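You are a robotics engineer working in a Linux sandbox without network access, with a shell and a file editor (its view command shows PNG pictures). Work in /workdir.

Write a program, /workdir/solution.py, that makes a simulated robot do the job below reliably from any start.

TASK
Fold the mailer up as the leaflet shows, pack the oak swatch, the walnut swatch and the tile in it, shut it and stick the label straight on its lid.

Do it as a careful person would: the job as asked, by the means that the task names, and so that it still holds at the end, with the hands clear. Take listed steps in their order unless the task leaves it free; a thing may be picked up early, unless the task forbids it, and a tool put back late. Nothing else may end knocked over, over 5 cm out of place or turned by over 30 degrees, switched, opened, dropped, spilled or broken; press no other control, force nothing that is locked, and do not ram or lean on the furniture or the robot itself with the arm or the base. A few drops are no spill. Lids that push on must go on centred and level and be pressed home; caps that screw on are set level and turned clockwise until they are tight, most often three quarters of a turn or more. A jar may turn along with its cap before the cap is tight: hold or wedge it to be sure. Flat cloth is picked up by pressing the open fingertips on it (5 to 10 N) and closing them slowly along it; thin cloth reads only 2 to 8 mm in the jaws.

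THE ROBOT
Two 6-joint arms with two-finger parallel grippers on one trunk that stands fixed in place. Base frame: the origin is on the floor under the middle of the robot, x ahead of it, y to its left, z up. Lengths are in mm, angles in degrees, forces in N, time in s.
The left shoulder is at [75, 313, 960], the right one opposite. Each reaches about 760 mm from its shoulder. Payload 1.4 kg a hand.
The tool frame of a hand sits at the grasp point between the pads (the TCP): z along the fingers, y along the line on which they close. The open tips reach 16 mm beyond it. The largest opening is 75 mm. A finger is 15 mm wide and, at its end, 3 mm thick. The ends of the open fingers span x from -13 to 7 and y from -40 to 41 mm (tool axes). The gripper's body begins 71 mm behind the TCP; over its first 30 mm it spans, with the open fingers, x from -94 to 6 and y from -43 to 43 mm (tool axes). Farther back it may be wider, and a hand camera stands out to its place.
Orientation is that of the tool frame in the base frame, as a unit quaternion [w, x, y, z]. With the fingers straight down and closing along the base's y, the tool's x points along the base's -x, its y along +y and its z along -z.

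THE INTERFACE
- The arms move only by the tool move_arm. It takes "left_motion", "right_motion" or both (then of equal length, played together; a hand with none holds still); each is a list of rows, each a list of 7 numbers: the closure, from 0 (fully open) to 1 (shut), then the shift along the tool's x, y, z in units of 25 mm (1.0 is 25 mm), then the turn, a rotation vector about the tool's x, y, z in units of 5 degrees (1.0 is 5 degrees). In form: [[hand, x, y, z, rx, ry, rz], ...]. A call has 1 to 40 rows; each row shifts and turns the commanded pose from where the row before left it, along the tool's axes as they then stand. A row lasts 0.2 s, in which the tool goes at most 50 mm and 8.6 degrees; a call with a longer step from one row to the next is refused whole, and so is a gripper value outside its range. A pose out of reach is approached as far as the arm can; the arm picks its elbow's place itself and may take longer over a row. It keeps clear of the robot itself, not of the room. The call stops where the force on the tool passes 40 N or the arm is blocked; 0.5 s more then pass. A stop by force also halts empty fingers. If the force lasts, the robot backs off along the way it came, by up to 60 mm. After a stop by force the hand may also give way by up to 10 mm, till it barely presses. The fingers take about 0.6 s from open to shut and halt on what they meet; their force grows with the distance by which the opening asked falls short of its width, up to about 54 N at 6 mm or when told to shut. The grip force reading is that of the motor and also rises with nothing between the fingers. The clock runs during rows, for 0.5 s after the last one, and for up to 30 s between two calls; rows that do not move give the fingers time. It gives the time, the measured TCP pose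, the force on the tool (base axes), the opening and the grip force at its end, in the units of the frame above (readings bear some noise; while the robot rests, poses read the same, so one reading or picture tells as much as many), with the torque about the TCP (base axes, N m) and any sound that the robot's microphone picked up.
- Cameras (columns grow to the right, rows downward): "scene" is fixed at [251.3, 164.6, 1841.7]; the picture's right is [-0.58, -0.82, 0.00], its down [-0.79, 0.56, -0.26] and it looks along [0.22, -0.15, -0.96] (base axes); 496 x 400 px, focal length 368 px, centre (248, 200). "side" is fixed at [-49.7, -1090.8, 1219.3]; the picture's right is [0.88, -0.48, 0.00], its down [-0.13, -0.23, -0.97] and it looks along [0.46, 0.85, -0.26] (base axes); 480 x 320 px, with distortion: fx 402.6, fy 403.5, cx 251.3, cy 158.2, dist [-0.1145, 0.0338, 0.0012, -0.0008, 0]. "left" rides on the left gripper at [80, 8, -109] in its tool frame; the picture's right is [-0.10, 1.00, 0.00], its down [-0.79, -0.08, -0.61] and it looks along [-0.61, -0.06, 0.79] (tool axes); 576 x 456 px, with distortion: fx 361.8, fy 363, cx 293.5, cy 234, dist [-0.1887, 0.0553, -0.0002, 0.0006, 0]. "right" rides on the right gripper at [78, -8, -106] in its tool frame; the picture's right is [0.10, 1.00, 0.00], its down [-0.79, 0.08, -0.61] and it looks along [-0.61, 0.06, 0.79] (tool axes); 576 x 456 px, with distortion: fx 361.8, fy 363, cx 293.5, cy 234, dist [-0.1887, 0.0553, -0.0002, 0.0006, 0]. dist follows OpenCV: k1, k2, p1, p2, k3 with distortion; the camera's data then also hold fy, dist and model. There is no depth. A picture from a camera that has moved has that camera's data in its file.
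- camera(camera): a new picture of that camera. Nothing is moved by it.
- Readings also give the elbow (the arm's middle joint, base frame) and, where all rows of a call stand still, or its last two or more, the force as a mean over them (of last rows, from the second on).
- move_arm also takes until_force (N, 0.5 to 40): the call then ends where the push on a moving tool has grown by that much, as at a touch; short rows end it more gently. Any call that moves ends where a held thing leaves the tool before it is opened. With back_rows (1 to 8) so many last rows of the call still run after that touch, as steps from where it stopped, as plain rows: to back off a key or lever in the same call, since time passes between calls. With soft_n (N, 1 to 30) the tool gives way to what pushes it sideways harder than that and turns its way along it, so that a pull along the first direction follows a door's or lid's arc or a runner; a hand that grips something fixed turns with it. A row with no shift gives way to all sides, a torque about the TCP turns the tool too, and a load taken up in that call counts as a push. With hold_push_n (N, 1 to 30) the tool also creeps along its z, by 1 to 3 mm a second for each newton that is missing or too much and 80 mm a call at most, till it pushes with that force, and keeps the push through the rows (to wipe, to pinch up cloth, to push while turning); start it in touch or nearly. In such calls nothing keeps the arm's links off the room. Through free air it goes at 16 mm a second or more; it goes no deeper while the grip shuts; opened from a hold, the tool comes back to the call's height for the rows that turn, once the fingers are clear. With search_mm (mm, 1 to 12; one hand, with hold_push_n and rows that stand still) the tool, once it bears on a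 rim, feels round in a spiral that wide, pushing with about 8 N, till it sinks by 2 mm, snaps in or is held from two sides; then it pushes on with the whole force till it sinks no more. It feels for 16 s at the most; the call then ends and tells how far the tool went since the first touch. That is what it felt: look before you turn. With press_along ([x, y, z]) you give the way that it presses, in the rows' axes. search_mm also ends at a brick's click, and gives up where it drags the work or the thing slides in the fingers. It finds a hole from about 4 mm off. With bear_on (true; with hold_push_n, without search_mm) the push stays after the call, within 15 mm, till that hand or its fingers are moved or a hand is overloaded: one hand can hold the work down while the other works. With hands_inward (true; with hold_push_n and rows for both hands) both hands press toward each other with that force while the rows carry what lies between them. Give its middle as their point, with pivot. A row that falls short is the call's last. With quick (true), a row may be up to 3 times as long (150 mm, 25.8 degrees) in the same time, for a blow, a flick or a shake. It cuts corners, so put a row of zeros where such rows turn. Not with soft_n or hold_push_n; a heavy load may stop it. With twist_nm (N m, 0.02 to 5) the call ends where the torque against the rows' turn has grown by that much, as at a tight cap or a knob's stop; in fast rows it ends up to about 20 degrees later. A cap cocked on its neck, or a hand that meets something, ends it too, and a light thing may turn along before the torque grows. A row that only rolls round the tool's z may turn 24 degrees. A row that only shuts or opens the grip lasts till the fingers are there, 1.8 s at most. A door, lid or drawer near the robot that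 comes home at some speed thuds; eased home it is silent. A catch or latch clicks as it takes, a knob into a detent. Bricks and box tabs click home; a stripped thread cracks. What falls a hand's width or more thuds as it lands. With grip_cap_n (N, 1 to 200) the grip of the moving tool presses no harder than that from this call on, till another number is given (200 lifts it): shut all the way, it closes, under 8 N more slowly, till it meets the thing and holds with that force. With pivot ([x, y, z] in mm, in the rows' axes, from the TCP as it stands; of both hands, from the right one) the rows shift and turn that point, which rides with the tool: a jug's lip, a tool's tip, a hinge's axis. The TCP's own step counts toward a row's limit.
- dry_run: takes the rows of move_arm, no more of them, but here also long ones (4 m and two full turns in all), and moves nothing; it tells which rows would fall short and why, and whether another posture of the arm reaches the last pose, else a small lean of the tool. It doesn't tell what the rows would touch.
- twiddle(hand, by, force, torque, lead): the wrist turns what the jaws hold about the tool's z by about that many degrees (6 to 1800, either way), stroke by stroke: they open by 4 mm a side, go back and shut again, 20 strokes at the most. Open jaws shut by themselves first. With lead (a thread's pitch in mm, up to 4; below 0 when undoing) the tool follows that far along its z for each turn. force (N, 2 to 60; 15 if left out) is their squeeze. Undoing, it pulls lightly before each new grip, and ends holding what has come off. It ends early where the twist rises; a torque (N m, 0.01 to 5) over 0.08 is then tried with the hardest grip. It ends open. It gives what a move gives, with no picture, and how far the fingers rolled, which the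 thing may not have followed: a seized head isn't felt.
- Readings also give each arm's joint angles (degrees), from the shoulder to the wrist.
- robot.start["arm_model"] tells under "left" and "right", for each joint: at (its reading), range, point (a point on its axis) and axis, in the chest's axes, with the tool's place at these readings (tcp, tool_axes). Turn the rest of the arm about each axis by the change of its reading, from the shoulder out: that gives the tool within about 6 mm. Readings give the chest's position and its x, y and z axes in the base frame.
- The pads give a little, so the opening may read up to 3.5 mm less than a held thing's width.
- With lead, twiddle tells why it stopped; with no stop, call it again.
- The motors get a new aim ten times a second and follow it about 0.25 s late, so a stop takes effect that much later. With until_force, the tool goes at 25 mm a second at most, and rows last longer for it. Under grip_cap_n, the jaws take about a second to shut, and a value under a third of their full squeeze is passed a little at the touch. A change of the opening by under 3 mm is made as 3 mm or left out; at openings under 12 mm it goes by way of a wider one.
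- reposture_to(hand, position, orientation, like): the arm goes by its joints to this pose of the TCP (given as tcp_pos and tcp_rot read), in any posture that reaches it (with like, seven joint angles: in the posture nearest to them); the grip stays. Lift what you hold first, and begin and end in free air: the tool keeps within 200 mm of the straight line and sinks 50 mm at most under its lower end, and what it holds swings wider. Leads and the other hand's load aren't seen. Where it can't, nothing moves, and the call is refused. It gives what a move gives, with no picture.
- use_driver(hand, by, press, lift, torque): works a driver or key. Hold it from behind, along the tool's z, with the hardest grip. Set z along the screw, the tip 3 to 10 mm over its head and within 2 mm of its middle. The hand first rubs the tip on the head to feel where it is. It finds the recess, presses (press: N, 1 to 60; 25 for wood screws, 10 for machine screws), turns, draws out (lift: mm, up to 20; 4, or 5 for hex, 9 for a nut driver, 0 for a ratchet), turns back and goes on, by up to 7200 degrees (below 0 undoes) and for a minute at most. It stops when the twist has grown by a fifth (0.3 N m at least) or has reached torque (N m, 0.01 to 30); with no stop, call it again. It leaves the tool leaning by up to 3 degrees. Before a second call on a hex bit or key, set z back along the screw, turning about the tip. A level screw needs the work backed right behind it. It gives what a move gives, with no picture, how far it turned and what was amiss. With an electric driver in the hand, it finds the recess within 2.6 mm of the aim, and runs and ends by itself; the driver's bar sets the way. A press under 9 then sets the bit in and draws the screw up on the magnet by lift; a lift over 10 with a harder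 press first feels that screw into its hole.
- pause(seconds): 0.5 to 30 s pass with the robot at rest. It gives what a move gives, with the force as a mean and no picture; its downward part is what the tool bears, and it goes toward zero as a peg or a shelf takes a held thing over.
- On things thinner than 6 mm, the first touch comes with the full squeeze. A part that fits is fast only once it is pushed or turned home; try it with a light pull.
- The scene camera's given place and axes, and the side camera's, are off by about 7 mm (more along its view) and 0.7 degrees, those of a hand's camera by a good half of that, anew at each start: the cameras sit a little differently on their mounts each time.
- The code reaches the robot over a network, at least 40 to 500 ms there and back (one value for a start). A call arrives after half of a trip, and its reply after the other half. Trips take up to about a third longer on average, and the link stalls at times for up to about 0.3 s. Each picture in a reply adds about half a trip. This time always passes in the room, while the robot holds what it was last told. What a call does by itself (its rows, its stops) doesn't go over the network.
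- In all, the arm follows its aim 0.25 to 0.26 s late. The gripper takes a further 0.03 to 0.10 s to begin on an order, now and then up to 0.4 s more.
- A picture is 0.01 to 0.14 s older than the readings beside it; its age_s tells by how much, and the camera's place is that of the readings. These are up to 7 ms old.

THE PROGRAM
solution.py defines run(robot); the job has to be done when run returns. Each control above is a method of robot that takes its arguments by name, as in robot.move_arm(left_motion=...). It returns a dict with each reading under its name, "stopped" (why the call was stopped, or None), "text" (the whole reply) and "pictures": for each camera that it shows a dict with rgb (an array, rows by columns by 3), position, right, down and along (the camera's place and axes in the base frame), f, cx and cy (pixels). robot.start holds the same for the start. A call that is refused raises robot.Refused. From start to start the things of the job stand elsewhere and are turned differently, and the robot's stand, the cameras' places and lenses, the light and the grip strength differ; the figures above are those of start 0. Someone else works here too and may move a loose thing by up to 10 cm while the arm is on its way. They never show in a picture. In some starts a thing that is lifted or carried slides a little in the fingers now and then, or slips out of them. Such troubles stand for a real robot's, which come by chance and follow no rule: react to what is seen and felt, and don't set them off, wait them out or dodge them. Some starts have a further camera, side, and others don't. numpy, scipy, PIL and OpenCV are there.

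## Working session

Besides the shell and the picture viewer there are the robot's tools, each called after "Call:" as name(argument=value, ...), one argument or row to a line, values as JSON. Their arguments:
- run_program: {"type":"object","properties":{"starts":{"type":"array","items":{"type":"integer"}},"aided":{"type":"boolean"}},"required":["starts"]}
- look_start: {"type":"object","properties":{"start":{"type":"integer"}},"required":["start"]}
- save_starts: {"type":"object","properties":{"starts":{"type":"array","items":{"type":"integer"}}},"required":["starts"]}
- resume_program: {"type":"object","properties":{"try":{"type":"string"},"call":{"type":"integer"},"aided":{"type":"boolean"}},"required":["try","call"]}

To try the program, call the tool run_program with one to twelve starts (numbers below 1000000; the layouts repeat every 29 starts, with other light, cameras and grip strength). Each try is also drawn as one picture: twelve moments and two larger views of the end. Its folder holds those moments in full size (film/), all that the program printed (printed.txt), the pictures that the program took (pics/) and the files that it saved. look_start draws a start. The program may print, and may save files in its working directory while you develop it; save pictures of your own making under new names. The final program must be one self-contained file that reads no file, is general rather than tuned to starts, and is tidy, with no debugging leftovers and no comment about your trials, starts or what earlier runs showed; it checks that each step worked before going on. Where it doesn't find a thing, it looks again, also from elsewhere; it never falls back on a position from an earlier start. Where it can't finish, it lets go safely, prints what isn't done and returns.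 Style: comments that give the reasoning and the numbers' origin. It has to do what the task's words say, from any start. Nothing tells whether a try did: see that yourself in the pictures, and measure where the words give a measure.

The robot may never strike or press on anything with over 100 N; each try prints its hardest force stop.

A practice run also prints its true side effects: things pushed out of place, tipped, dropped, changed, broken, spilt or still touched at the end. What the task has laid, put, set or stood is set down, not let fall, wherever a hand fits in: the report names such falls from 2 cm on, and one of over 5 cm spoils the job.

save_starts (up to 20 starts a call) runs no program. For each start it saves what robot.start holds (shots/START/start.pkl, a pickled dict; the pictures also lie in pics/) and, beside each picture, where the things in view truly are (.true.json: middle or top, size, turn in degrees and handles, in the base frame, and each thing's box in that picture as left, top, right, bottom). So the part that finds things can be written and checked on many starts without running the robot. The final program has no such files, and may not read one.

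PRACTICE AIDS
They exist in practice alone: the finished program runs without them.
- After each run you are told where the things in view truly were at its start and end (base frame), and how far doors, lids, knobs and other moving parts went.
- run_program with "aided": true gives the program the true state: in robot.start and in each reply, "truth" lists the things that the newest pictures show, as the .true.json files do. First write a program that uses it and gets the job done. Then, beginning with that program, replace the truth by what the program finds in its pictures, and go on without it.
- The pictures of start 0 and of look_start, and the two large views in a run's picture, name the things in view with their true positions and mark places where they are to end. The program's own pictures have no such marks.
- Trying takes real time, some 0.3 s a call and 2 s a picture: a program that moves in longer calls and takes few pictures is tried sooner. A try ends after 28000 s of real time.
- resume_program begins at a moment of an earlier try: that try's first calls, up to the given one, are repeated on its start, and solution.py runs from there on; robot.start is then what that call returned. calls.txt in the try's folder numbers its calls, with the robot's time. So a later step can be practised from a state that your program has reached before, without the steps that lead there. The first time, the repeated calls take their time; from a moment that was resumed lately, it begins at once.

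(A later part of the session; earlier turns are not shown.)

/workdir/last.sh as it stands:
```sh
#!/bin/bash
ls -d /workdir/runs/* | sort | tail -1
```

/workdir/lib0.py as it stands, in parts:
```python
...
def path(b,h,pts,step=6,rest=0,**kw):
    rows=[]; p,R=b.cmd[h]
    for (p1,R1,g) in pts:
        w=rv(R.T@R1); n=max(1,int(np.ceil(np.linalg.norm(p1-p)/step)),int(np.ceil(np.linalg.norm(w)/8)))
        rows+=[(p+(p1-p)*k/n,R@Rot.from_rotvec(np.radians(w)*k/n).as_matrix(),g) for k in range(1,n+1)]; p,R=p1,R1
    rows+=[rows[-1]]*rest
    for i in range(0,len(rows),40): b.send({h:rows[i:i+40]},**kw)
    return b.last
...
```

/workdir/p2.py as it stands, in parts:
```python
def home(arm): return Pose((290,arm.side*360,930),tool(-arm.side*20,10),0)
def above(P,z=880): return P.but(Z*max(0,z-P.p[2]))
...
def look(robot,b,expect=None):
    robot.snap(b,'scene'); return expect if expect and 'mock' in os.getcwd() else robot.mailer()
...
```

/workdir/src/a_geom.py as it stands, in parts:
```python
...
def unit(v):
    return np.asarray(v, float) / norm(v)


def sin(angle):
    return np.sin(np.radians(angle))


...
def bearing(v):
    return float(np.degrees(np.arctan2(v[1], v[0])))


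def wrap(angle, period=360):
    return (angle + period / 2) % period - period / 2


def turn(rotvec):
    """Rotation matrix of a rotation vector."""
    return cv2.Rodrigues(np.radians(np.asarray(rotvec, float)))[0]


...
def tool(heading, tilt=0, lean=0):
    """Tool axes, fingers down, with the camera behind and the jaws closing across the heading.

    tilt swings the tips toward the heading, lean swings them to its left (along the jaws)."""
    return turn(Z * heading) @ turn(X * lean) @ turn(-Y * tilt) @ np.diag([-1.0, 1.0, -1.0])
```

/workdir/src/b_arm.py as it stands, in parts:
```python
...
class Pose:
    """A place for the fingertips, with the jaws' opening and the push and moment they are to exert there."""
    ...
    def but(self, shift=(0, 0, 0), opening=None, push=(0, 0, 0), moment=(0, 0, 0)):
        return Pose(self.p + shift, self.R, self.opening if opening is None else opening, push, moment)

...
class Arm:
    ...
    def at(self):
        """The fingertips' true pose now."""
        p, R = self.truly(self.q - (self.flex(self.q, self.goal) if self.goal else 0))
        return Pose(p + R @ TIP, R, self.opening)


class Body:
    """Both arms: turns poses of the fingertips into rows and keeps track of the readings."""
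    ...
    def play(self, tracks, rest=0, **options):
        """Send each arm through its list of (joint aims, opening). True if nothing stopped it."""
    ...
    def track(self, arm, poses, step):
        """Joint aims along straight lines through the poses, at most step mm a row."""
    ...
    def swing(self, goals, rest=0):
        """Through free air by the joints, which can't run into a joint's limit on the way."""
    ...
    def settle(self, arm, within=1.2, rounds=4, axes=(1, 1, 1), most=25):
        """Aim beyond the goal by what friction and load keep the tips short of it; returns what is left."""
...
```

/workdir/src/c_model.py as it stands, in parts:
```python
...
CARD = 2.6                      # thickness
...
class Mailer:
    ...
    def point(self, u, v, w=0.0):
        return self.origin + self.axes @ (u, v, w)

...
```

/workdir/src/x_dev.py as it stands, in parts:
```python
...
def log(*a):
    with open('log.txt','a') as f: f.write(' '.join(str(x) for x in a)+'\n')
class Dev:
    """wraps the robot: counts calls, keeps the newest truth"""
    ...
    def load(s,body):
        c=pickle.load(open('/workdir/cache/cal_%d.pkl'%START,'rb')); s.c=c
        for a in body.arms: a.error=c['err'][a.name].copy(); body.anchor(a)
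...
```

```bash
cd /workdir && cat p2.py e17.py e14.py; cat mk.sh lg.sh mock.py off.py
```

```text
def home(arm): return Pose((290,arm.side*360,930),tool(-arm.side*20,10),0)
def above(P,z=880): return P.but(Z*max(0,z-P.p[2]))
def goto(b,arm,P,z=860):
    b.swing({arm:[above(arm.goal,z),above(P,z)]}); b.move(arm,P,step=35,rest=1)
def gohome(b,arm,z=860): b.swing({arm:[above(arm.goal,z),home(arm)]})
def hold(b,arm,M,u,v,heading,tilt,opening,force=20,lean=0):
    P=M.pose((u,v,CARD+7*sin(tilt)+opening/2*abs(sin(lean))),heading,tilt,lean,opening)
    goto(b,arm,P.but(Z*6)); b.settle(arm)
    b.move(arm,P.but(push=-Z*3),P.but(push=-Z*force),step=4,rest=1)
def unhold(b,arm,up=110):
    P=arm.goal.but(); b.move(arm,P,P.but(Z*10),step=5); b.move(arm,P.but(Z*up),step=35)
def say(robot,b,A,M,t): robot.show(b,A,M,'%s op%.1f g%.1f'%(t,A.opening,b.reply[A.name+'_finger_force']))
def look(robot,b,expect=None):
    robot.snap(b,'scene'); return expect if expect and 'mock' in os.getcwd() else robot.mailer()
def span_lift(robot,b,A,M,name,facing,t,tilt,depth):
    C=Crease(M,name,facing)
    def f(angle,op,cmd,force,share=1.):
        P=C.pose(C.flat(t,depth+3.5-75,CARD/2),angle,tilt,op,1,-Z*force); P.opening=cmd; P.moment*=share; return P
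    goto(b,A,f(88,75,75,0).but(Z*6)); b.settle(A)
    b.move(A,f(88,75,75,3,.5),f(88,75,75,15,.6),step=4,rest=1)
    b.move(A,f(88,71,30,15,.6),rest=5,grip_cap_n=7); say(robot,b,A,M,'grip')
    b.move(A,f(88,70,30,24,.7),f(88,70,30,24,.7),f(105,70,30,24),f(121,69,30,24),grip_cap_n=20); say(robot,b,A,M,'top')
    b.move(A,f(110,70,30,10),f(104,70,30,0),f(104,70,75,0),f(104,70,75,0).but(Z*30),rest=1)
def scoop(robot,b,A,M,name,facing,t,tilt,depth):
    C=Crease(M,name,facing)
    g=lambda out,z,op:C.pose(C.flat(t,out,z-CARD/2),42,tilt,op,-1)
    b.move(A,g(depth+18,25,30),g(depth+14,4,30),rest=1); b.settle(A)
    b.move(A,g(depth-22,1,30),step=6,rest=1); say(robot,b,A,M,'under')
    P=A.goal.but(opening=0)
    b.move(A,P,rest=6,grip_cap_n=7); say(robot,b,A,M,'shut')
    C=Crease(M.shifted(*(C.out*-14)[:2],0),name,facing)
    b.move(A,*[C.pose(C.polar(t,depth-18,a),a,tilt) for a in (45,60,80,95)],rest=1,grip_cap_n=200); say(robot,b,A,M,'up')
def carried(P,M,N,lift=0):
    R=N.axes@M.axes.T; return Pose(N.origin+R@(P.p-M.origin)+Z*lift,R@P.R,P.opening)
def between(M,N,t): return Mailer(M.origin+(N.origin-M.origin)*t,M.yaw+(N.yaw-M.yaw)*t,M.angles)

def run(robot):
    robot=Dev(robot); b=Body(robot); robot.load(b); L,R=b.arms
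    b.swing({L:[home(L)],R:[home(R)]}); M=look(robot,b)
    span_lift(robot,b,L,M,'front',1,-45,33,62.5); robot.snap(b,'left'); M=robot.mailer(); say(robot,b,L,M,'lifted'); robot.save(b,'lifted')
    scoop(robot,b,L,M,'front',1,-45,33,62.5); M=look(robot,b); robot.save(b,'pinched')
    N=Mailer((410,-50,M.origin[2]),0); P=L.at().but(opening=0)
    b.move(L,*[carried(P,M,between(M,N,t),z) for t,z in((0,40),(.25,50),(.5,50),(.75,50),(1,40),(1,0))],step=20,rest=1); b.settle(L); M=look(robot,b,N); say(robot,b,L,M,'carried')
    C=Crease(M,'front',1); o=C.own(L.at().p); log(o)
    for a in (125,155): b.move(L,C.pose(C.polar(o[0],o[1]-4,a),a,33,push=-Z*4),rest=1); say(robot,b,L,M,'a%d'%a)
    b.move(L,C.pose(C.polar(o[0],o[1]-4,95),95,33),rest=1); say(robot,b,L,M,'back')
    b.move(L,L.goal.but(opening=40),L.goal.but(Z*40,40)); gohome(b,L); M=look(robot,b); say(robot,b,L,M,'off'); robot.save(b,'front')

def force(arm):
    q=arm.joints(*arm.aim); tq=(q-arm.q)*JOINT_STIFFNESS*1000
    p,R,pts,ax=arm.chain(arm.q); J=np.cross(ax,p+R@TIP-pts)
    w=1/np.array([4,4,4,1,1,1.])
    return np.linalg.lstsq(J*w[:,None],tq*w,rcond=None)[0]
def run(robot):
    robot=Dev(robot); b=Body(robot); robot.restore(b,'/workdir/runs/024_start0/state_a.pkl'); M=robot.mailer(); L,R=b.arms
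    b.move(R,R.goal.but(M.axes@vec(20,-45,20),45))
    hold(b,L,M,-55,15,0,10,60,28); robot.show(b,L,M,'hold')
    f=lambda v,z,lean,pv=0,pz=0:low_finger(M,(60,v,z),90,30,lean,45,(0,pv,pz))
    b.move(R,f(-130,25,-30),f(-128,3,-30),rest=1); b.settle(R); robot.show(b,R,M,'pre')
    b.move(R,f(-104,3,-30),step=6,rest=1); b.settle(R); robot.show(b,R,M,'under')
    def g(a,F):
        lean=np.interp(a,[0,50,100],[-30,-30,-3])
        return f(-56.5-46*cos(a)-1.3*sin(a),1.3+46*sin(a)-1.3*cos(a),lean,F*sin(a),F*cos(a))
    for a in (20,40,60,80,100,115,130):
        b.move(R,g(a,3+a/25),step=6,rest=1); robot.show(b,R,M,'a%d'%a); b.settle(R,rounds=3,within=2); robot.show(b,R,M,'   f%s'%(force(R)@M.axes))
    robot.snap(b,'scene'); robot.save(b,'b')
    R.trim*=0
    b.move(R,g(100,2),g(75,0),g(60,0),step=6,rest=3); robot.snap(b,'scene'); robot.show(b,R,M,'off')
    robot.pause(seconds=20); robot.snap(b,'scene'); robot.show(b,R,M,'20 s later')
    robot.save(b,'c')
#!/bin/bash
cd /workdir; cat src/[a-e]_*.py src/x_dev.py "$@" > solution.py; python3 -c "import ast;ast.parse(open('solution.py').read())"
#!/bin/bash
d=$(/workdir/last.sh); echo $d; cut -c1-${1:-220} $d/log.txt | sed -E 's/\[ +/[/g; s/ +/ /g; s/\.( |\])/\1/g'; grep -A12 Traceback $d/printed.txt | tail -5; date +%H:%M
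"""offline dry run of solution.py: perfect arms, nothing moves. usage: mock.py [state.pkl|start]"""
import sys,os,pickle,runpy,copy,traceback,numpy as np,json
from scipy.spatial.transform import Rotation as Rot
arg=sys.argv[1] if len(sys.argv)>1 else '0'
n=int(arg) if arg.isdigit() else 0
d='/tmp/mock_start%d'%n; os.makedirs(d,exist_ok=True); os.chdir(d)
if os.path.exists('log.txt'): os.remove('log.txt')
G=runpy.run_path('/workdir/solution.py')
class Refused(Exception): pass
class Robot:
    Refused=Refused
    def __init__(s):
        s.start=pickle.load(open('/workdir/shots/%d/start.pkl'%(n%29),'rb'))
        if arg.isdigit(): s.start['truth']=json.load(open('/workdir/shots/%d/pics/000_scene.true.json'%(n%29)))['things']
        s.r={k:v for k,v in s.start.items() if k not in('truth',)}; s.arms={k:G['Arm'](k) for k in('left','right')}
        s.pose={k:(np.array(s.r[k+'_tcp_pos']),G['from_quaternion'](s.r[k+'_tcp_rot'])) for k in s.arms}; s.t=0
        if not arg.isdigit():
            for a in pickle.load(open('/workdir/'+arg,'rb'))['arms']: s.pose[a['name']]=a['aim']; s.put(a['name'],a['opening'])
            s.start=dict(s.r)
    def put(s,k,op):
        p,R=s.pose[k]; q=s.arms[k].joints(p,R); s.r[k+'_tcp_pos']=p; s.r[k+'_tcp_rot']=np.roll(Rot.from_matrix(R).as_quat(),1); s.r[k+'_joint angles']=np.insert(q,2,0); s.r[k+'_opening']=op
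    def move_arm(s,left_motion=None,right_motion=None,**o):
        for k,m in(('left',left_motion),('right',right_motion)):
            if not m: continue
            p,R=s.pose[k]
            for r in m:
                r=np.array(r); assert np.linalg.norm(r[1:4])*25<=50 and np.linalg.norm(r[4:])*5<=8.6
                p=p+R@r[1:4]*25; R=R@G['turn'](r[4:]*5)
            s.pose[k]=p,R; s.put(k,75*(1-r[0]))
            if s.arms[k].leeway(np.delete(s.r[k+'_joint angles'],2))<0: print('aim beyond limits',k,np.round(s.r[k+'_joint angles']))
        s.t+=.2*len(left_motion or right_motion)+.7; s.r['t']=s.t
        return dict(s.r,stopped=None)
    def camera(s,camera): return dict(s.r,stopped=None)
    def pause(s,seconds): return dict(s.r,stopped=None)
g=G['run'].__globals__
g['Body'].settle=lambda *a,**k:0
g['Dev'].snap=lambda *a,**k:None
r=Robot()
try: G['run'](r); print('mock ok, t=%.0f'%r.t)
except Exception: print(''.join(traceback.format_exc().splitlines(True)[3:])[-900:]); os.system('tail -2 log.txt')
import glob,pickle,json,time
exec(''.join(open(f).read() for f in sorted(glob.glob('/workdir/src/[a-e]_*.py'))))
np.set_printoptions(precision=1,suppress=True,linewidth=200)
```

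```bash
cd /workdir && ls start0/pics pics v | head -80; ls runs; cat shots/0/pics/000_scene.true.json | head -c 5000; cat mont.py; cat cal2.py
```

```text
pics:

start0/pics:
000_left.json
000_left.png
000_right.json
000_right.png
000_scene.json
000_scene.png
000_side.json
000_side.png

v:
a.png
avg.npy
b.png
cal.pkl
l0.png
l1.png
l2.png
m0.png
m1.png
m2.png
m3.png
003_start0
004_start0
005_start0
006_start0
007_start0
008_start0
009_start0
010_start0
011_start0
012_start0
012_start14
012_start22
012_start29
013_start0
014_start0
015_start0
016_start0
017_start0
018_start0
019_start0
020_start0
021_start0
022_start0
023_start0
024_start0
025_start0
026_start0
027_start0
028_start0
029_start0
030_start0
{"time_s": 0.0, "things": [{"name": "mailer", "centre": [438.0, -3.0, 741.0], "size": [186.0, 113.0, 3.0], "yaw": -88.0, "tilt": 0, "foot_top_z": [740.0, 743.0], "box": [223, 184, 278, 248]}, {"name": "oak swatch", "centre": [640.0, 194.0, 748.0], "size": [70.0, 45.0, 16.0], "yaw": 129.0, "tilt": 0, "foot_top_z": [740.0, 756.0], "box": [157, 185, 179, 211]}, {"name": "mailer inside", "top": [442.0, -2.0, 743.0], "size": [142.0, 86.0], "yaw": -88.0}, {"name": "walnut swatch", "centre": [683.0, 360.0, 748.0], "size": [70.0, 45.0, 16.0], "yaw": 10.0, "tilt": 0, "foot_top_z": [740.0, 756.0], "box": [100, 204, 127, 230]}, {"name": "tile", "centre": [446.0, 298.0, 748.0], "size": [70.0, 45.0, 16.0], "yaw": 61.0, "tilt": 0, "foot_top_z": [740.0, 756.0], "box": [160, 261, 185, 280]}, {"name": "label", "centre": [642.0, -330.0, 815.0], "size": [80.0, 70.0, 0.0], "yaw": -105.0, "tilt": 0, "foot_top_z": [815.0, 816.0], "box": [291, 85, 323, 112]}, {"name": "mailer front wall", "centre": [350.0, -5.0, 741.0], "moves": "turns", "axis": [-0.03, 1.0, 0.0], "pivot": [381.0, -4.0, 741.0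], "now": -0.0, "shut_open": [90.0, 0.0], "box": [246, 223, 302, 265]}, {"name": "mailer right front ear", "centre": [355.0, -120.0, 741.0], "handles": [[359.0, -139.0, 741.0]], "moves": "turns", "axis": [-1.0, -0.03, 0.0], "pivot": [352.0, -95.0, 741.0], "now": -0.0, "shut_open": [90.0, 0.0]}, {"name": "mailer left front ear", "centre": [348.0, 110.0, 741.0], "handles": [[351.0, 129.0, 741.0]], "moves": "turns", "axis": [1.0, 0.03, 0.0], "pivot": [346.0, 85.0, 741.0], "now": -0.0, "shut_open": [90.0, 0.0], "box": [233, 249, 258, 271]}, {"name": "mailer right outer wall", "centre": [442.0, -127.0, 741.0], "moves": "turns", "axis": [-1.0, -0.03, 0.0], "pivot": [441.0, -96.0, 741.0], "now": -0.0, "shut_open": [90.0, 0.0], "box": [271, 172, 303, 194]}, {"name": "mailer right wall top", "centre": [443.0, -162.0, 741.0], "moves": "turns", "axis": [-1.0, -0.03, 0.0], "pivot": [443.0, -159.0, 741.0], "now": 0.0, "shut_open": [90.0, 0.0], "box": [288, 171, 305, 191]}, {"name": "mailer right inner wall", "centre": [444.0, -197.0, 741.0], "handles": [[444.0, -220.0, 741.0]], "moves": "turns", "axis": [-1.0, -0.03, 0.0], "pivot": [443.0, -166.0, 741.0], "now": 0.0, "shut_open": [90.0, 0.0], "box": [290, 161, 323, 194]}, {"name": "mailer left outer wall", "centre": [434.0, 122.0, 741.0], "moves": "turns", "axis": [1.0, 0.03, 0.0], "pivot": [435.0, 91.0, 741.0], "now": -0.0, "shut_open": [90.0, 0.0], "box": [205, 219, 245, 262]}, {"name": "mailer back wall", "centre": [526.0, 0.0, 741.0], "moves": "turns", "axis": [0.03, -1.0, 0.0], "pivot": [494.0, -1.0, 741.0], "now": -0.0, "shut_open": [90.0, 0.0], "box": [211, 169, 270, 218]}, {"name": "mailer right back ear", "centre": [528.0, -115.0, 741.0], "handles": [[525.0, -134.0, 741.0]], "moves": "turns", "axis": [-1.0, -0.03, 0.0], "pivot":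 [529.0, -90.0, 741.0], "now": 0.0, "shut_open": [90.0, 0.0], "box": [259, 164, 282, 183]}, {"name": "mailer left wall top", "centre": [433.0, 157.0, 741.0], "moves": "turns", "axis": [1.0, 0.03, 0.0], "pivot": [433.0, 154.0, 741.0], "now": 0.0, "shut_open": [90.0, 0.0], "box": [205, 232, 227, 262]}]}import sys,glob,os
from PIL import Image, ImageDraw
# usage: mont.py out cols scale files...
out,cols,sc=sys.argv[1],int(sys.argv[2]),float(sys.argv[3]); fs=sys.argv[4:]
ims=[Image.open(f).convert('RGB') for f in fs]
w=int(max(i.width for i in ims)*sc); h=int(max(i.height for i in ims)*sc)
M=Image.new('RGB',(w*cols,h*((len(ims)+cols-1)//cols)))
for k,(f,i) in enumerate(zip(fs,ims)):
    i=i.resize((int(i.width*sc),int(i.height*sc)),Image.LANCZOS); ImageDraw.Draw(i).text((3,3),os.path.basename(f),fill=(255,255,0))
    M.paste(i,(k%cols*w,k//cols*h))
M.save(out)
from cal import *
np.set_printoptions(precision=2)
OUT=pickle.load(open('v/cal.pkl','rb'))
ex=lambda w:Rot.from_rotvec(np.radians(w)).as_matrix()
def model(h,r,pic,P):
    q=np.array(r[h+'_joint angles'])[[0,1,3,4,5,6]]; p=np.array(r[h+'_tcp_pos']);R=q2R(r[h+'_tcp_rot'])
    pic=ortho_cam(pic)
    C=np.column_stack([pic['right'],pic['down'],pic['along']]); c=pic['position']
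    # camera mount
    c=c+R@P.get('ct',np.zeros(3)); C=R@ex(P.get('cr',np.zeros(3)))@R.T@C
    _,_,JP,JA=fk(h,q)
    dq=P.get('q',np.zeros(6)).copy()
    if 'sag' in P:
        m=[(JP[2],1.2),(JP[3],1.0),(p-R@[44,0,90],0.9)]
        tau=np.array([sum(np.cross(a-JP[i],-Z*w*9.8)@JA[i] for k,(a,w) in enumerate(m) if k>=(0,0,1,2,2,2)[i])/1000 for i in range(6)])
        dq+=P['sag']*tau
    if 'gain' in P: dq+=P['gain']*(q-[20,30,90,50,90,0])/50
    if 'play' in P: dq+=P['play']*np.clip(r['dir'],-1,1)
    for i in range(5,-1,-1):
        Q=ex(JA[i]*dq[i]); c=JP[i]+Q@(c-JP[i]); C=Q@C
    o=np.array([400,0,800.]); Q=ex(P.get('br',np.zeros(3))); c=o+Q@(c-o)+P.get('bt',np.zeros(3)); C=Q@C
    k=dict(pic);k['position']=c;k['right'],k['down'],k['along']=C.T; return k
SZ=dict(ct=(3,5),cr=(3,.6),q=(6,2),br=(3,4),bt=(3,20),sag=(6,.5),gain=(6,1),play=(6,.3))
def fit(D,keys):
    sig=np.concatenate([np.full(*SZ[k]) for k in keys]).astype(float)
    def un(x):
        P={};i=0
        for k in keys: P[k]=x[i:i+SZ[k][0]]; i+=SZ[k][0]
        return P
    def f(x):
        P=un(x);R=[]
        for h,r,pic,k,_,sd,E,o,M in D:
            Pz,q,n=E[2:]; R.append(((project(model(h,r,pic,P),Pz[::2])-q[::2])*n[::2]).sum(1))
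        return np.r_[np.concatenate(R),x/sig*2]
    r=least_squares(f,np.zeros(len(sig)),loss='soft_l1',x_scale=sig); P=un(r.x)
    e=[]
    for h,rr,pic,k,_,sd,E,o,M in D:
        m=model(h,rr,pic,P); t=np.array(rr[h+'_tcp_pos'])-pic['position']; l=np.array([t@pic[a] for a in('right','down','along')])
        tp=lambda c:c['position']+l@np.array([c['right'],c['down'],c['along']])
        e.append(tp(m)-tp(k))
    return P,np.sqrt(np.mean(np.clip(r.fun[:-len(sig)],-4,4)**2)),np.array(e)
if __name__=='__main__':
  for s in OUT:
    for h in HANDS:
        D=[d for d in OUT[s] if d[0]==h]
        for keys in (['br','bt'],['br','bt','ct','cr'],['br','bt','ct','cr','q'],['br','bt','ct','cr','q','sag']):
            P,rms,e=fit(D,keys); print(s,h[0],'%.2f'%rms,np.sqrt((e**2).mean(0)),P if len(keys) in (5,6) and s in (0,14) else '')
```

View /workdir/start0/pics/000_scene.png

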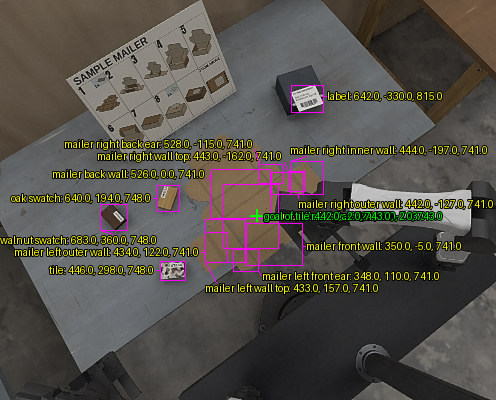

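```bash
cd /workdir && ls runs/030_start0 runs/030_start0/pics runs/030_start0/film; ./lg.sh; ls runs/00[3-9]*/pics | head -120 | tr '\n' ' '; cat p1.py
```

```text
runs/030_start0:
calls.txt
film
film.png
log.txt
pics
printed.txt
shots.pkl
solution.py
state_front.pkl
state_lifted.pkl
state_pinched.pkl

runs/030_start0/film:
00_0s.png
01_2s.png
02_8s.png
03_14s.png
04_20s.png
05_27s.png
06_35s.png
07_39s.png
08_46s.png
09_51s.png
10_51s.png
11_51s.png

runs/030_start0/pics:
000_left.json
000_left.png
000_right.json
000_right.png
000_scene.json
000_scene.png
000_side.json
000_side.png
002_scene.json
002_scene.png
012_left.json
012_left.png
021_scene.json
021_scene.png
028_scene.json
028_scene.png
036_scene.json
036_scene.png
/workdir/runs/030_start0
#7 grip op64.7 g9.9 l [-41.4 -84.5 5.2] e [-2.3 -1.4 -0 ] F [-0 -1 16] | 437 -3 742 y-88 t0
#8 top op59.7 g8.3 l [-39.6 -80.3 27.3] e [-0.5 -5.2 3.7] F [-0 -3 26] F=34 | 437 -3 741 y-88 t0
#10 lifted op74.8 g0.1 l [-38.5 -84.8 40.9] e [1.6 -3.3 -3.8] F [1 3 -2] F=13 | 439 -4 742 y-88 t0
== saved lifted at call 10 t 16.2
#14 under op29.8 g0.1 l [-42.1 -91.2 14.6] e [-3 -1.4 -0.1] F [-0 -2 2] F=13 | 446 -4 741 y-89 t0
#15 shut op6.8 g5.7 l [-42 -90.9 14.2] e [-2.9 -1.1 -0.5] F [0 -0 0] F=14 | 456 -4 742 y-89 t1
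#16 up op2.3 g47.1 l [-38.3 -25.1 57.8] e [0.8 13.1 8.3] F [-2 -1 2] F=86 | 474 -8 742 y-88 t0
== saved pinched at call 17 t 30.1
#23 carried op2.1 g46.5 l [-46.1 -60.1 58.9] e [1.4 -1 1.1] F [2 -2 3] F=89 | 406 -44 742 y2 t1
[-46.1 57.7 86.4]
#24 a125 op2.1 g46.6 l [-43 -28.6 48.4] e [-2.8 -5.1 -0 ] F [0 2 6] F=124 | 405 -46 741 y2 t0
#25 a155 op2.9 g51.0 l [-43.9 -12 42 ] e [-3.7 -7.6 16.4] F [1 -2 6] F=141 B=6 RFe=-8 LFe=-8 Ro=-1 Lo=-2 | 404 -47 748 y1 t6
#26 back op2.0 g46.2 l [-41 -64.1 58.5] e [-0.7 -12.6 -0.1] F [-1 2 2] F=99 RFe=-1 LFe=-1 Lo=-2 | 409 -59 742 y3 t0
#29 off op0.0 g42.1 l [-121.3 417.3 185.5] e [0.2 -2.4 -0.4] F [-3 -2 -1] F=75 RFe=-1 LFe=-1 Lo=-2 tuck=1 | 408 -53 741 y1 t0
== saved front at call 29 t 50.9
00:16
runs/003_start0/pics: 000_left.json 000_left.png 000_right.json 000_right.png 000_scene.json 000_scene.png 000_side.json 000_side.png 005_scene.json 005_scene.png 007_right.json 007_right.png 009_right.json 009_right.png 012_right.json 012_right.png 014_right.json 014_right.png 016_right.json 016_right.png 018_right.json 018_right.png 021_right.json 021_right.png 023_right.json 023_right.png 025_right.json 025_right.png 028_left.json 028_left.png 030_left.json 030_left.png 032_left.json 032_left.png 035_left.json 035_left.png 037_left.json 037_left.png 039_left.json 039_left.png 042_left.json 042_left.png 044_left.json 044_left.png 047_left.json 047_left.png 048_side.json 048_side.png  runs/004_start0/pics: 000_left.json 000_left.png 000_right.json 000_right.png 000_scene.json 000_scene.png 000_side.json 000_side.png 004_left.json 004_left.png 017_right.json 017_right.png 025_right.json 025_right.png 027_right.json 027_right.png 030_right.json 030_right.png 032_right.json 032_right.png 034_right.json 034_right.png 036_right.json 036_right.png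 039_right.json 039_right.png 041_right.json 041_right.png 043_right.json 043_right.png 045_right.json 045_right.png 046_side.json 046_side.png 049_right.json 049_right.png  runs/005_start0/pics: 000_left.json 000_left.png 000_right.json 000_right.png 000_scene.json 000_scene.png 000_side.json 000_side.png 009_right.json 009_right.png 011_right.json 011_right.png 013_right.json 013_right.png 016_right.json 016_right.png 018_right.json 018_right.png 020_right.json 020_right.png 022_right.json 022_right.png 025_right.json 025_right.png 027_right.json 027_right.png 029_right.json 029_right.png 032_right.json 032_right.png 039_right.json def corner(pose, x, y):
    """the pose that puts that point of the tips' plane where pose.p is"""
    return pose.but(-pose.R @ vec(x, y, 0), push=pose.push)
def low_finger(M,place,heading,tilt,lean,opening,push=(0,0,0)):
    P=M.pose(place,heading,tilt,lean,opening,push)
    return corner(P,7*np.sign(tilt),-np.sign(P.R[2,1])*opening/2)
def home(arm): return Pose((290,arm.side*360,930),tool(-arm.side*20,10),0)
def above(P,z=880): return P.but(Z*max(0,z-P.p[2]))
def goto(b,arm,P,z=860):
    b.swing({arm:[above(arm.goal,z),above(P,z)]}); b.move(arm,P,step=35,rest=1)
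def hold(b,arm,M,u,v,heading,tilt,opening,force=20):
    P=M.pose((u,v,CARD+7*sin(tilt)),heading,tilt,0,opening)
    goto(b,arm,P.but(Z*6)); b.settle(arm)
    b.move(arm,P.but(push=-Z*3),P.but(push=-Z*force),step=4,rest=1)
def unhold(b,arm):
    P=arm.goal.but(); b.move(arm,P,P.but(Z*10),step=5); b.move(arm,P.but(Z*110),step=35)
def front(robot,b,M):
    L,R=b.arms
    hold(b,L,M,-55,15,0,10,60); robot.show(b,L,M,'hold')
    f=lambda v,z,pv=0,pz=0:low_finger(M,(60,v,z),90,30,-12,45,(0,pv,pz))
    goto(b,R,f(-127,8)); b.settle(R); robot.show(b,R,M,'pre')
    b.move(R,f(-126,0),f(-126,0,0,-1.5),step=3); robot.show(b,R,M,'down')
    b.move(R,f(-110,0,0,-1.5),step=3); robot.show(b,R,M,'touch')
    b.move(R,f(-119,0,10,-1),step=3); robot.show(b,R,M,'push')
    for a in (10,20,30,42):
        b.move(R,f(-56.5-62.5*cos(a),62.5*sin(a),10-a/10,1),step=4); robot.show(b,R,M,'a%d'%a)
    for v,pv,pz in((-85,3,2),(-60,4.5,0),(-40,4,-1.5)):
        b.move(R,f(v,38,pv,pz),step=6); robot.show(b,R,M,'v%d'%v)
    b.move(R,f(-28,38,3,-2.5),step=6);b.settle(R); robot.show(b,R,M,'over')
    robot.snap(b,'scene')
    b.move(R,f(-66,40),f(-70,80),step=10); robot.show(b,R,M,'off')
    b.swing({R:[above(R.goal),home(R)]})
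    robot.snap(b,'scene'); robot.show(b,R,M,'end')

def wing(robot,b,M,s=1):
    L,R=b.arms; W,H=(R,L) if s>0 else (L,R)
    hold(b,H,M,-s*30,150,-s*20,35,60); robot.show(b,H,M,'hold')
    f=lambda u,z,pu=0,pz=0:low_finger(M,(s*u,187,z),0,30,s*10,45,(-s*pu,0,pz))
    goto(b,W,f(145,8)); b.settle(W); robot.show(b,W,M,'pre')
    b.move(W,f(144,0),f(144,0,0,-2),step=3); robot.show(b,W,M,'down')
    b.move(W,f(128,0,0,-2),step=3); robot.show(b,W,M,'touch')
    b.move(W,f(136.5,0,9,-1),step=3); robot.show(b,W,M,'push')
    for a in (10,20,30,45,60):
        b.move(W,f(82+54.5*cos(a),54.5*sin(a),9-a/10,1),step=4); robot.show(b,W,M,'a%d'%a)
    b.move(W,f(150,45),f(160,80),step=8); robot.show(b,W,M,'off')
    b.swing({W:[above(W.goal),home(W)]})
    robot.snap(b,'scene'); robot.show(b,W,M,'end')

def span(M,u,v,heading,tilt,lean,op,cmd,force,share=1.0,w=CARD):
    """pivot finger (the one away from the lean) at u,v"""
    P=M.pose((u,v,w+7*abs(sin(tilt))),heading,tilt,lean,cmd)
    leftward=M.axes@turn(Z*heading)@vec(-1,0,0)
    y=P.R[:,1]*np.sign(P.R[:,1]@leftward)
    return P.but(y*op/2,push=-Z*force,moment=np.cross(-y*op/2*share,-Z*force))
def drag(b,arm,M,u,v,heading,tilt,shift,force=12):
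    hold(b,arm,M,u,v,heading,tilt,60,force)
    P=arm.goal.but(shift,push=-Z*force+unit(shift)*force*.45); b.move(arm,arm.goal.but(push=P.push),P,step=10,rest=1)
    b.move(arm,P.but(push=-Z*force)); unhold(b,arm)
def say(robot,b,A,M,t): robot.show(b,A,M,'%s op%.1f g%.1f'%(t,A.opening,b.reply[A.name+'_finger_force']))
def wall_pose(M,u,r,a,tilt,op,off=0,push=(0,0,0)):
    """tool in the plane of the front wall at angle a, tips r from the crease, off toward the inside; heading 90"""
    return M.pose((u,-56.5-r*cos(a)+off*sin(a),1.3+r*sin(a)+off*cos(a)),90,tilt,a-90,op,push)
```

```bash
cd /workdir && python3 mont.py v/a.png 3 0.9 runs/030_start0/pics/012_left.png runs/030_start0/pics/036_scene.png runs/030_start0/pics/028_scene.png runs/030_start0/pics/000_side.png runs/030_start0/pics/000_left.png runs/030_start0/pics/000_right.png
```

```text
(no output)
```

View /workdir/v/a.png

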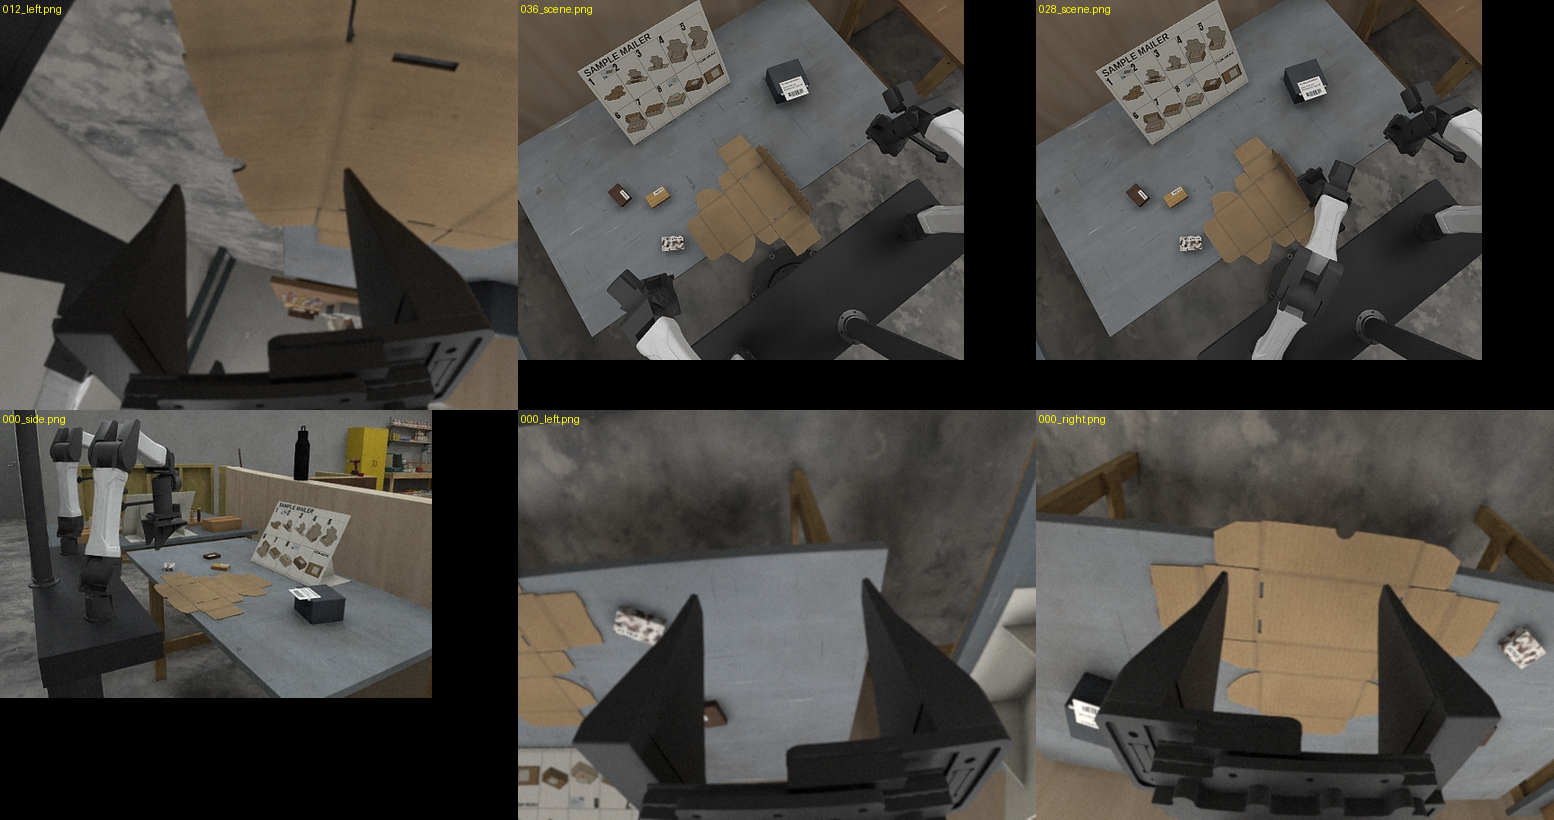

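View /workdir/runs/030_start0/film.png

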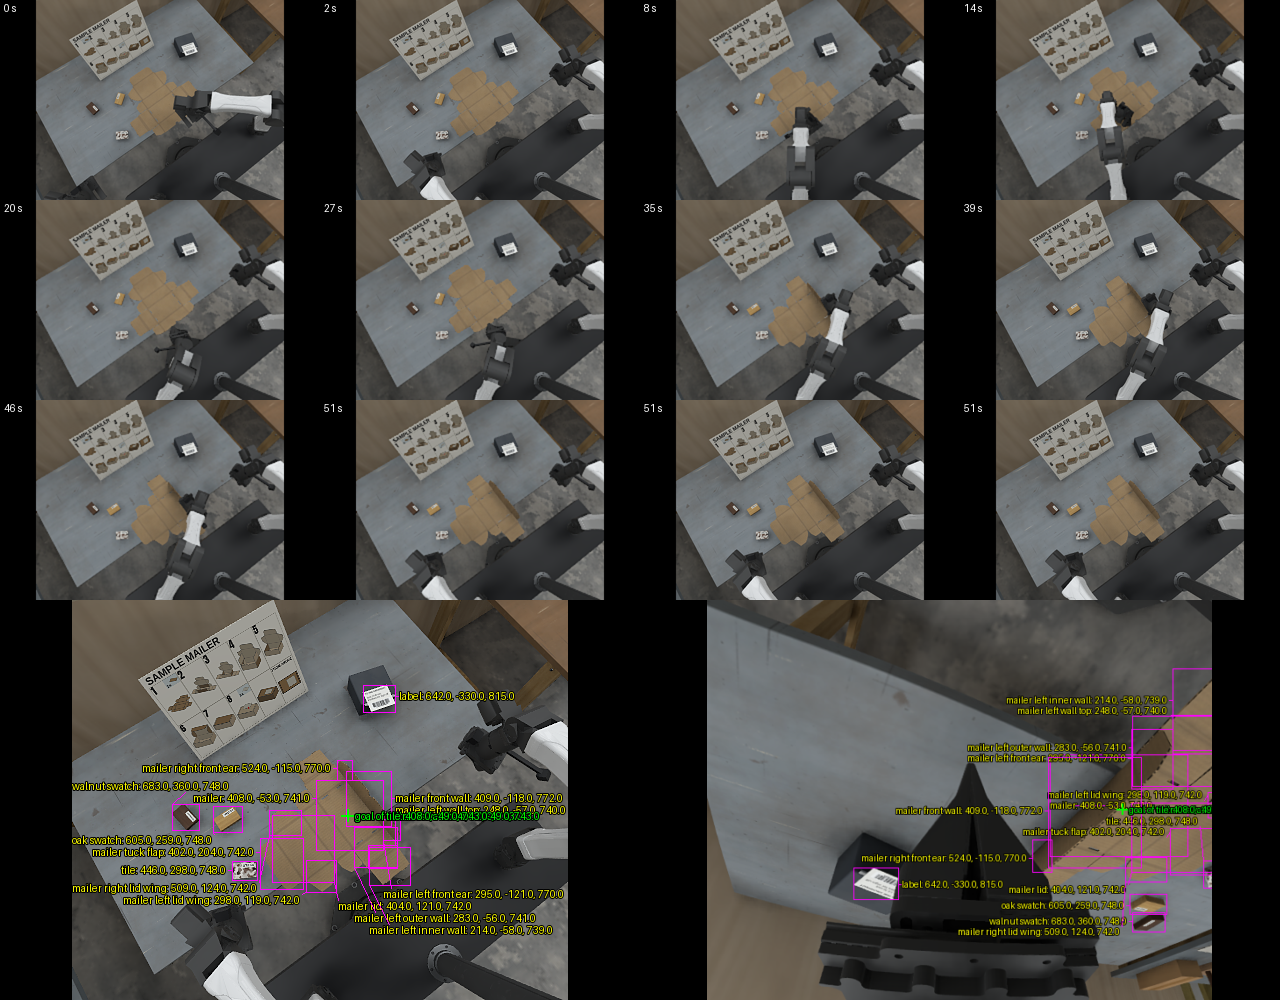

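```bash
cd /workdir && cat > t.py <<'E'
from off import *
for n in range(29):
    th={}
    for f in glob.glob('shots/%d/pics/000_*.true.json'%n):
        for x in json.load(open(f))['things']: th.setdefault(x['name'],x)
    f=lambda k:('%4d %4d %4d'%(*th[k]['centre'][:2],th[k]['yaw'])) if k in th else '      ?       '
    print('%2d'%n,'|'.join(f(k) for k in('mailer','oak swatch','walnut swatch','tile','label')), 'S' if os.path.exists('shots/%d/pics/000_side.png'%n) else '')
E
sed -i 's/^import glob,pickle,json,time/import glob,pickle,json,time,os/' off.py; python3 t.py; python3 mont.py v/a.png 6 0.62 $(for i in $(seq 0 28); do echo shots/$i/pics/000_scene.png; done)
```

```text
 0  438   -3  -88| 640  194  129| 683  360   10| 446  298   61| 642 -330 -105 S
 1  424  -99  -68| 461  358   -6| 573  182 -166| 471  241   11| 449 -402  -83 S
 2  415   -8  -42| 325  371 -124| 479  374   68| 629  421  128| 303 -319  -69 S
 3  475   72 -113| 419  481    9| 462  373   73| 657  247 -176| 528 -403  -82 S
 4  488  -71   48| 540  180 -146| 460  264  175| 311  367    3| 301 -338  -86 S
 5  451  137  -77| 485  422   10| 492  577  -60| 644  392  -66| 578 -208  -95 S
 6  353  -87  -90| 472  144  164| 390  321   22| 452  429  110| 459 -435  -99 S
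 7  376  -58 -121| 353  210   81| 332  355  -31| 530  293   12| 475 -475  -83 S
 8  418  -44  106| 356  430   83| 443  360 -114| 631  408  109| 540 -312  -86 S
 9  488  -27 -120| 575  254  124| 573  358  172| 481  295 -107| 529 -373  -91 S
10  475  -44 -124| 687  202    2| 526  241  177| 435  189  -83| 541 -441 -106 S
11  397  -58  -65| 281  397    9| 418  168  130| 325  249   89| 475 -320 -110 S
12  493   40    1| 464  446  -60| 648  288  157| 624  455 -147| 414 -345 -112 S
13  452   55  -94| 575  270  112| 538  493 -152| 711  278  -43| 460 -346 -114 S
14  390   67  -92| 427  479  147| 499  364 -135| 622  300  101| 560 -291  -89 S
15  371  -40  -61| 418  350   59| 384  219  112| 675  314  -98| 463 -406  -91 S
16  474   91   67| 505  415  153| 369  409  -29| 648  264  135| 511 -264 -119 S
17  515   12  109| 393  437  100| 396  301  112| 514  269 -173| 392 -388 -114 S
18  403   97  -92| 387  402   39| 523  286   89| 630  418   97| 402 -348  -53 S
19  522 -180  116| 438  378   52| 510  253   30| 693  138  113| 461 -503 -106 S
20  401  -29  -94| 449  415  103| 531  188  163| 554  315    1| 597 -406  -77 S
21  455  -24  -65| 634  306  -15| 397  325  115| 636  400   28| 584 -357 -106 S
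22  446   17  -92| 395  412  103| 376  301   10| 484  297   77| 570 -349  -77 S
23  458 -124    7| 354  212   62| 540  224  103| 404  331  -85| 330 -382  -90 S
24  342  -80  -49| 268  284  -49| 414  423  169| 553  198   -3| 459 -377  -92 S
25  403   66 -112| 320  369   15| 493  365  -89| 608  337  166| 382 -307 -120 S
26  435  -36  161| 289  338   35| 280  242   52| 416  237   -6| 373 -480  -90 S
27  389  -92   65| 415  200 -157| 430  313   47| 291  223  -26| 340 -345 -119 S
28  332   24  -87| 568  296  144| 284  295  113| 292  408  107| 395 -359  -64 S
```

View /workdir/v/a.png

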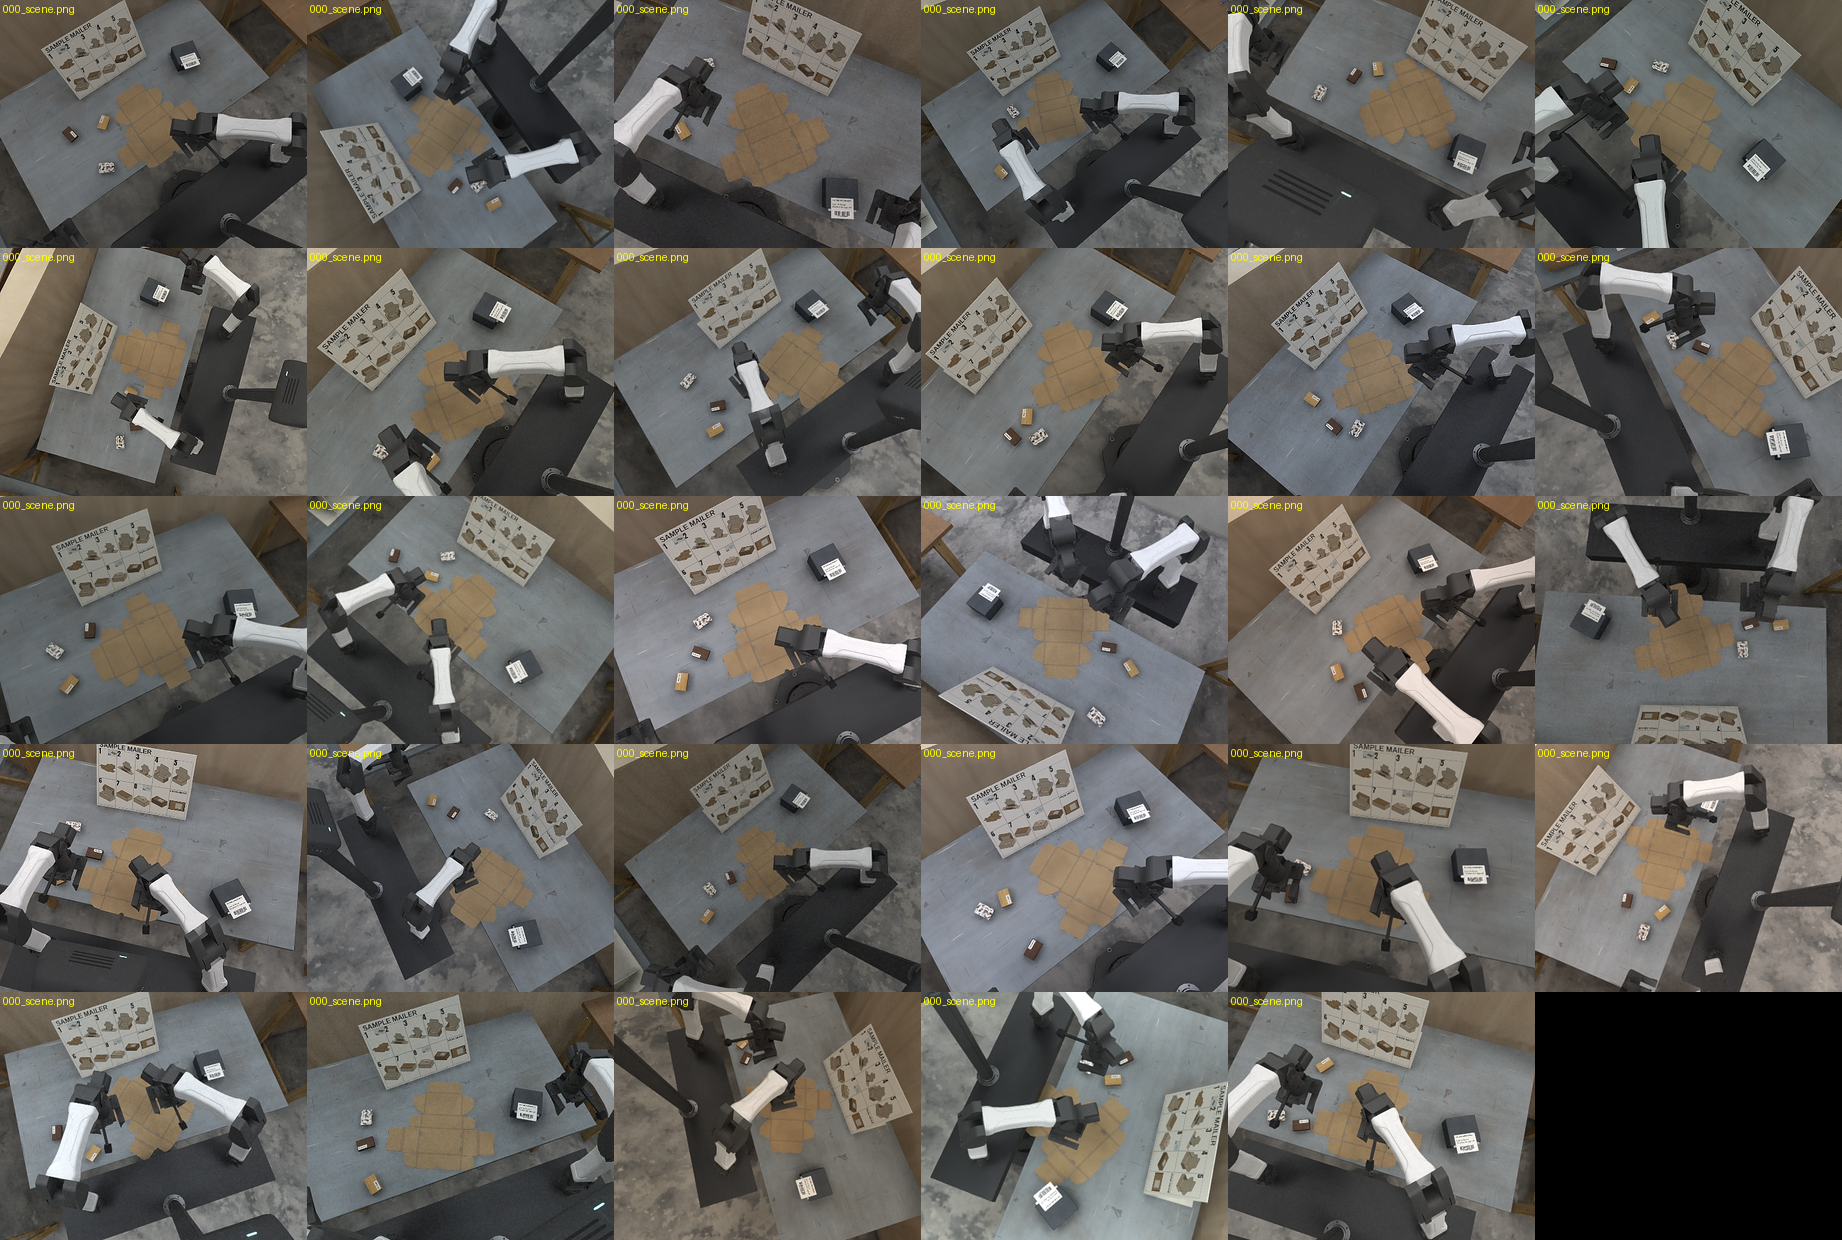

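```bash
cd /workdir && cat > e18.py <<'E'
def press_both(b,poses,force):
    b.swing({A:[above(A.goal,850),above(P,850)] for A,P in poses.items()})
    b.play({A:b.track(A,[P.but(Z*6)],35) for A,P in poses.items()},rest=1)
    for A in poses: b.settle(A,within=2.5,rounds=2)
    b.play({A:b.track(A,[P.but(push=-Z*3),P.but(push=-Z*force)],4) for A,P in poses.items()},rest=1)
def lift_both(b,arms):
    b.play({A:b.track(A,[A.goal.but(),A.goal.but(Z*10),A.goal.but(Z*90)],25) for A in arms})
def run(robot):
    robot=Dev(robot); b=Body(robot); robot.load(b); L,R=b.arms
    b.swing({L:[home(L)],R:[home(R)]}); M=look(robot,b)
    for force,rows,tilt,op,sense in((12,16,10,0,1),(12,4,10,0,-1),(25,8,10,0,1),(20,8,0,50,-1),(20,8,25,50,1),(6,8,10,0,-1)):
        c=M.point(0,20); ang=24*sense
        def pose(A,t,f):
            d=turn(Z*ang*t)@(M.point(-A.side*125,20)-c); p=c+d+Z*(CARD+7*sin(tilt))
            return Pose(p,tool(-A.side*20+ang*t,tilt),op,-Z*force*(f>0)+(f==2)*.45*force*sense*unit(np.cross(Z,d)))
        press_both(b,{A:pose(A,0,0) for A in b.arms},force)
        p0=[A.at().p for A in b.arms]
        b.play({A:b.track(A,[pose(A,0,2)]+[pose(A,(i+1)/rows,2) for i in range(rows)]+[pose(A,1,1)],45) for A in b.arms},rest=1)
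        p1=[A.at().p for A in b.arms]
        lift_both(b,b.arms); N=look(robot,b)
        log(force,rows,tilt,op,'hands %.1f'%wrap(bearing(p1[0]-p1[1])-bearing(p0[0]-p0[1])),(sum(p1)-sum(p0))/2,'blank %.1f'%(N.yaw-M.yaw),N.point(0,20)-c); M=N
E
./mk.sh p2.py e18.py && python3 mock.py 0
```

```text
12 4 10 0 hands -21.0 [ 0.2 -0.8 -1.1] blank 0.0 [0. 0. 0.]
25 8 10 0 hands 17.8 [ 1.2  1.3 -2.3] blank 0.0 [0. 0. 0.]
         ~~~~~~~~^^^
  File "/workdir/solution.py", line 868, in run
    b.play({A:b.track(A,[pose(A,0,2)]+[pose(A,(i+1)/rows,2) for i in range(rows)]+[pose(A,1,1)],45) for A in b.arms},rest=1)
              ~~~~~~~^^^^^^^^^^^^^^^^^^^^^^^^^^^^^^^^^^^^^^^^^^^^^^^^^^^^^^^^^^^^^^^^^^^^^^^^^^^^^^
  File "/workdir/solution.py", line 270, in track
    raise Trouble("the %s hand can't reach %s" % (arm.name, np.round(pose.p)))
<run_path>.Trouble: the left hand can't reach [513. 107. 747.]
```

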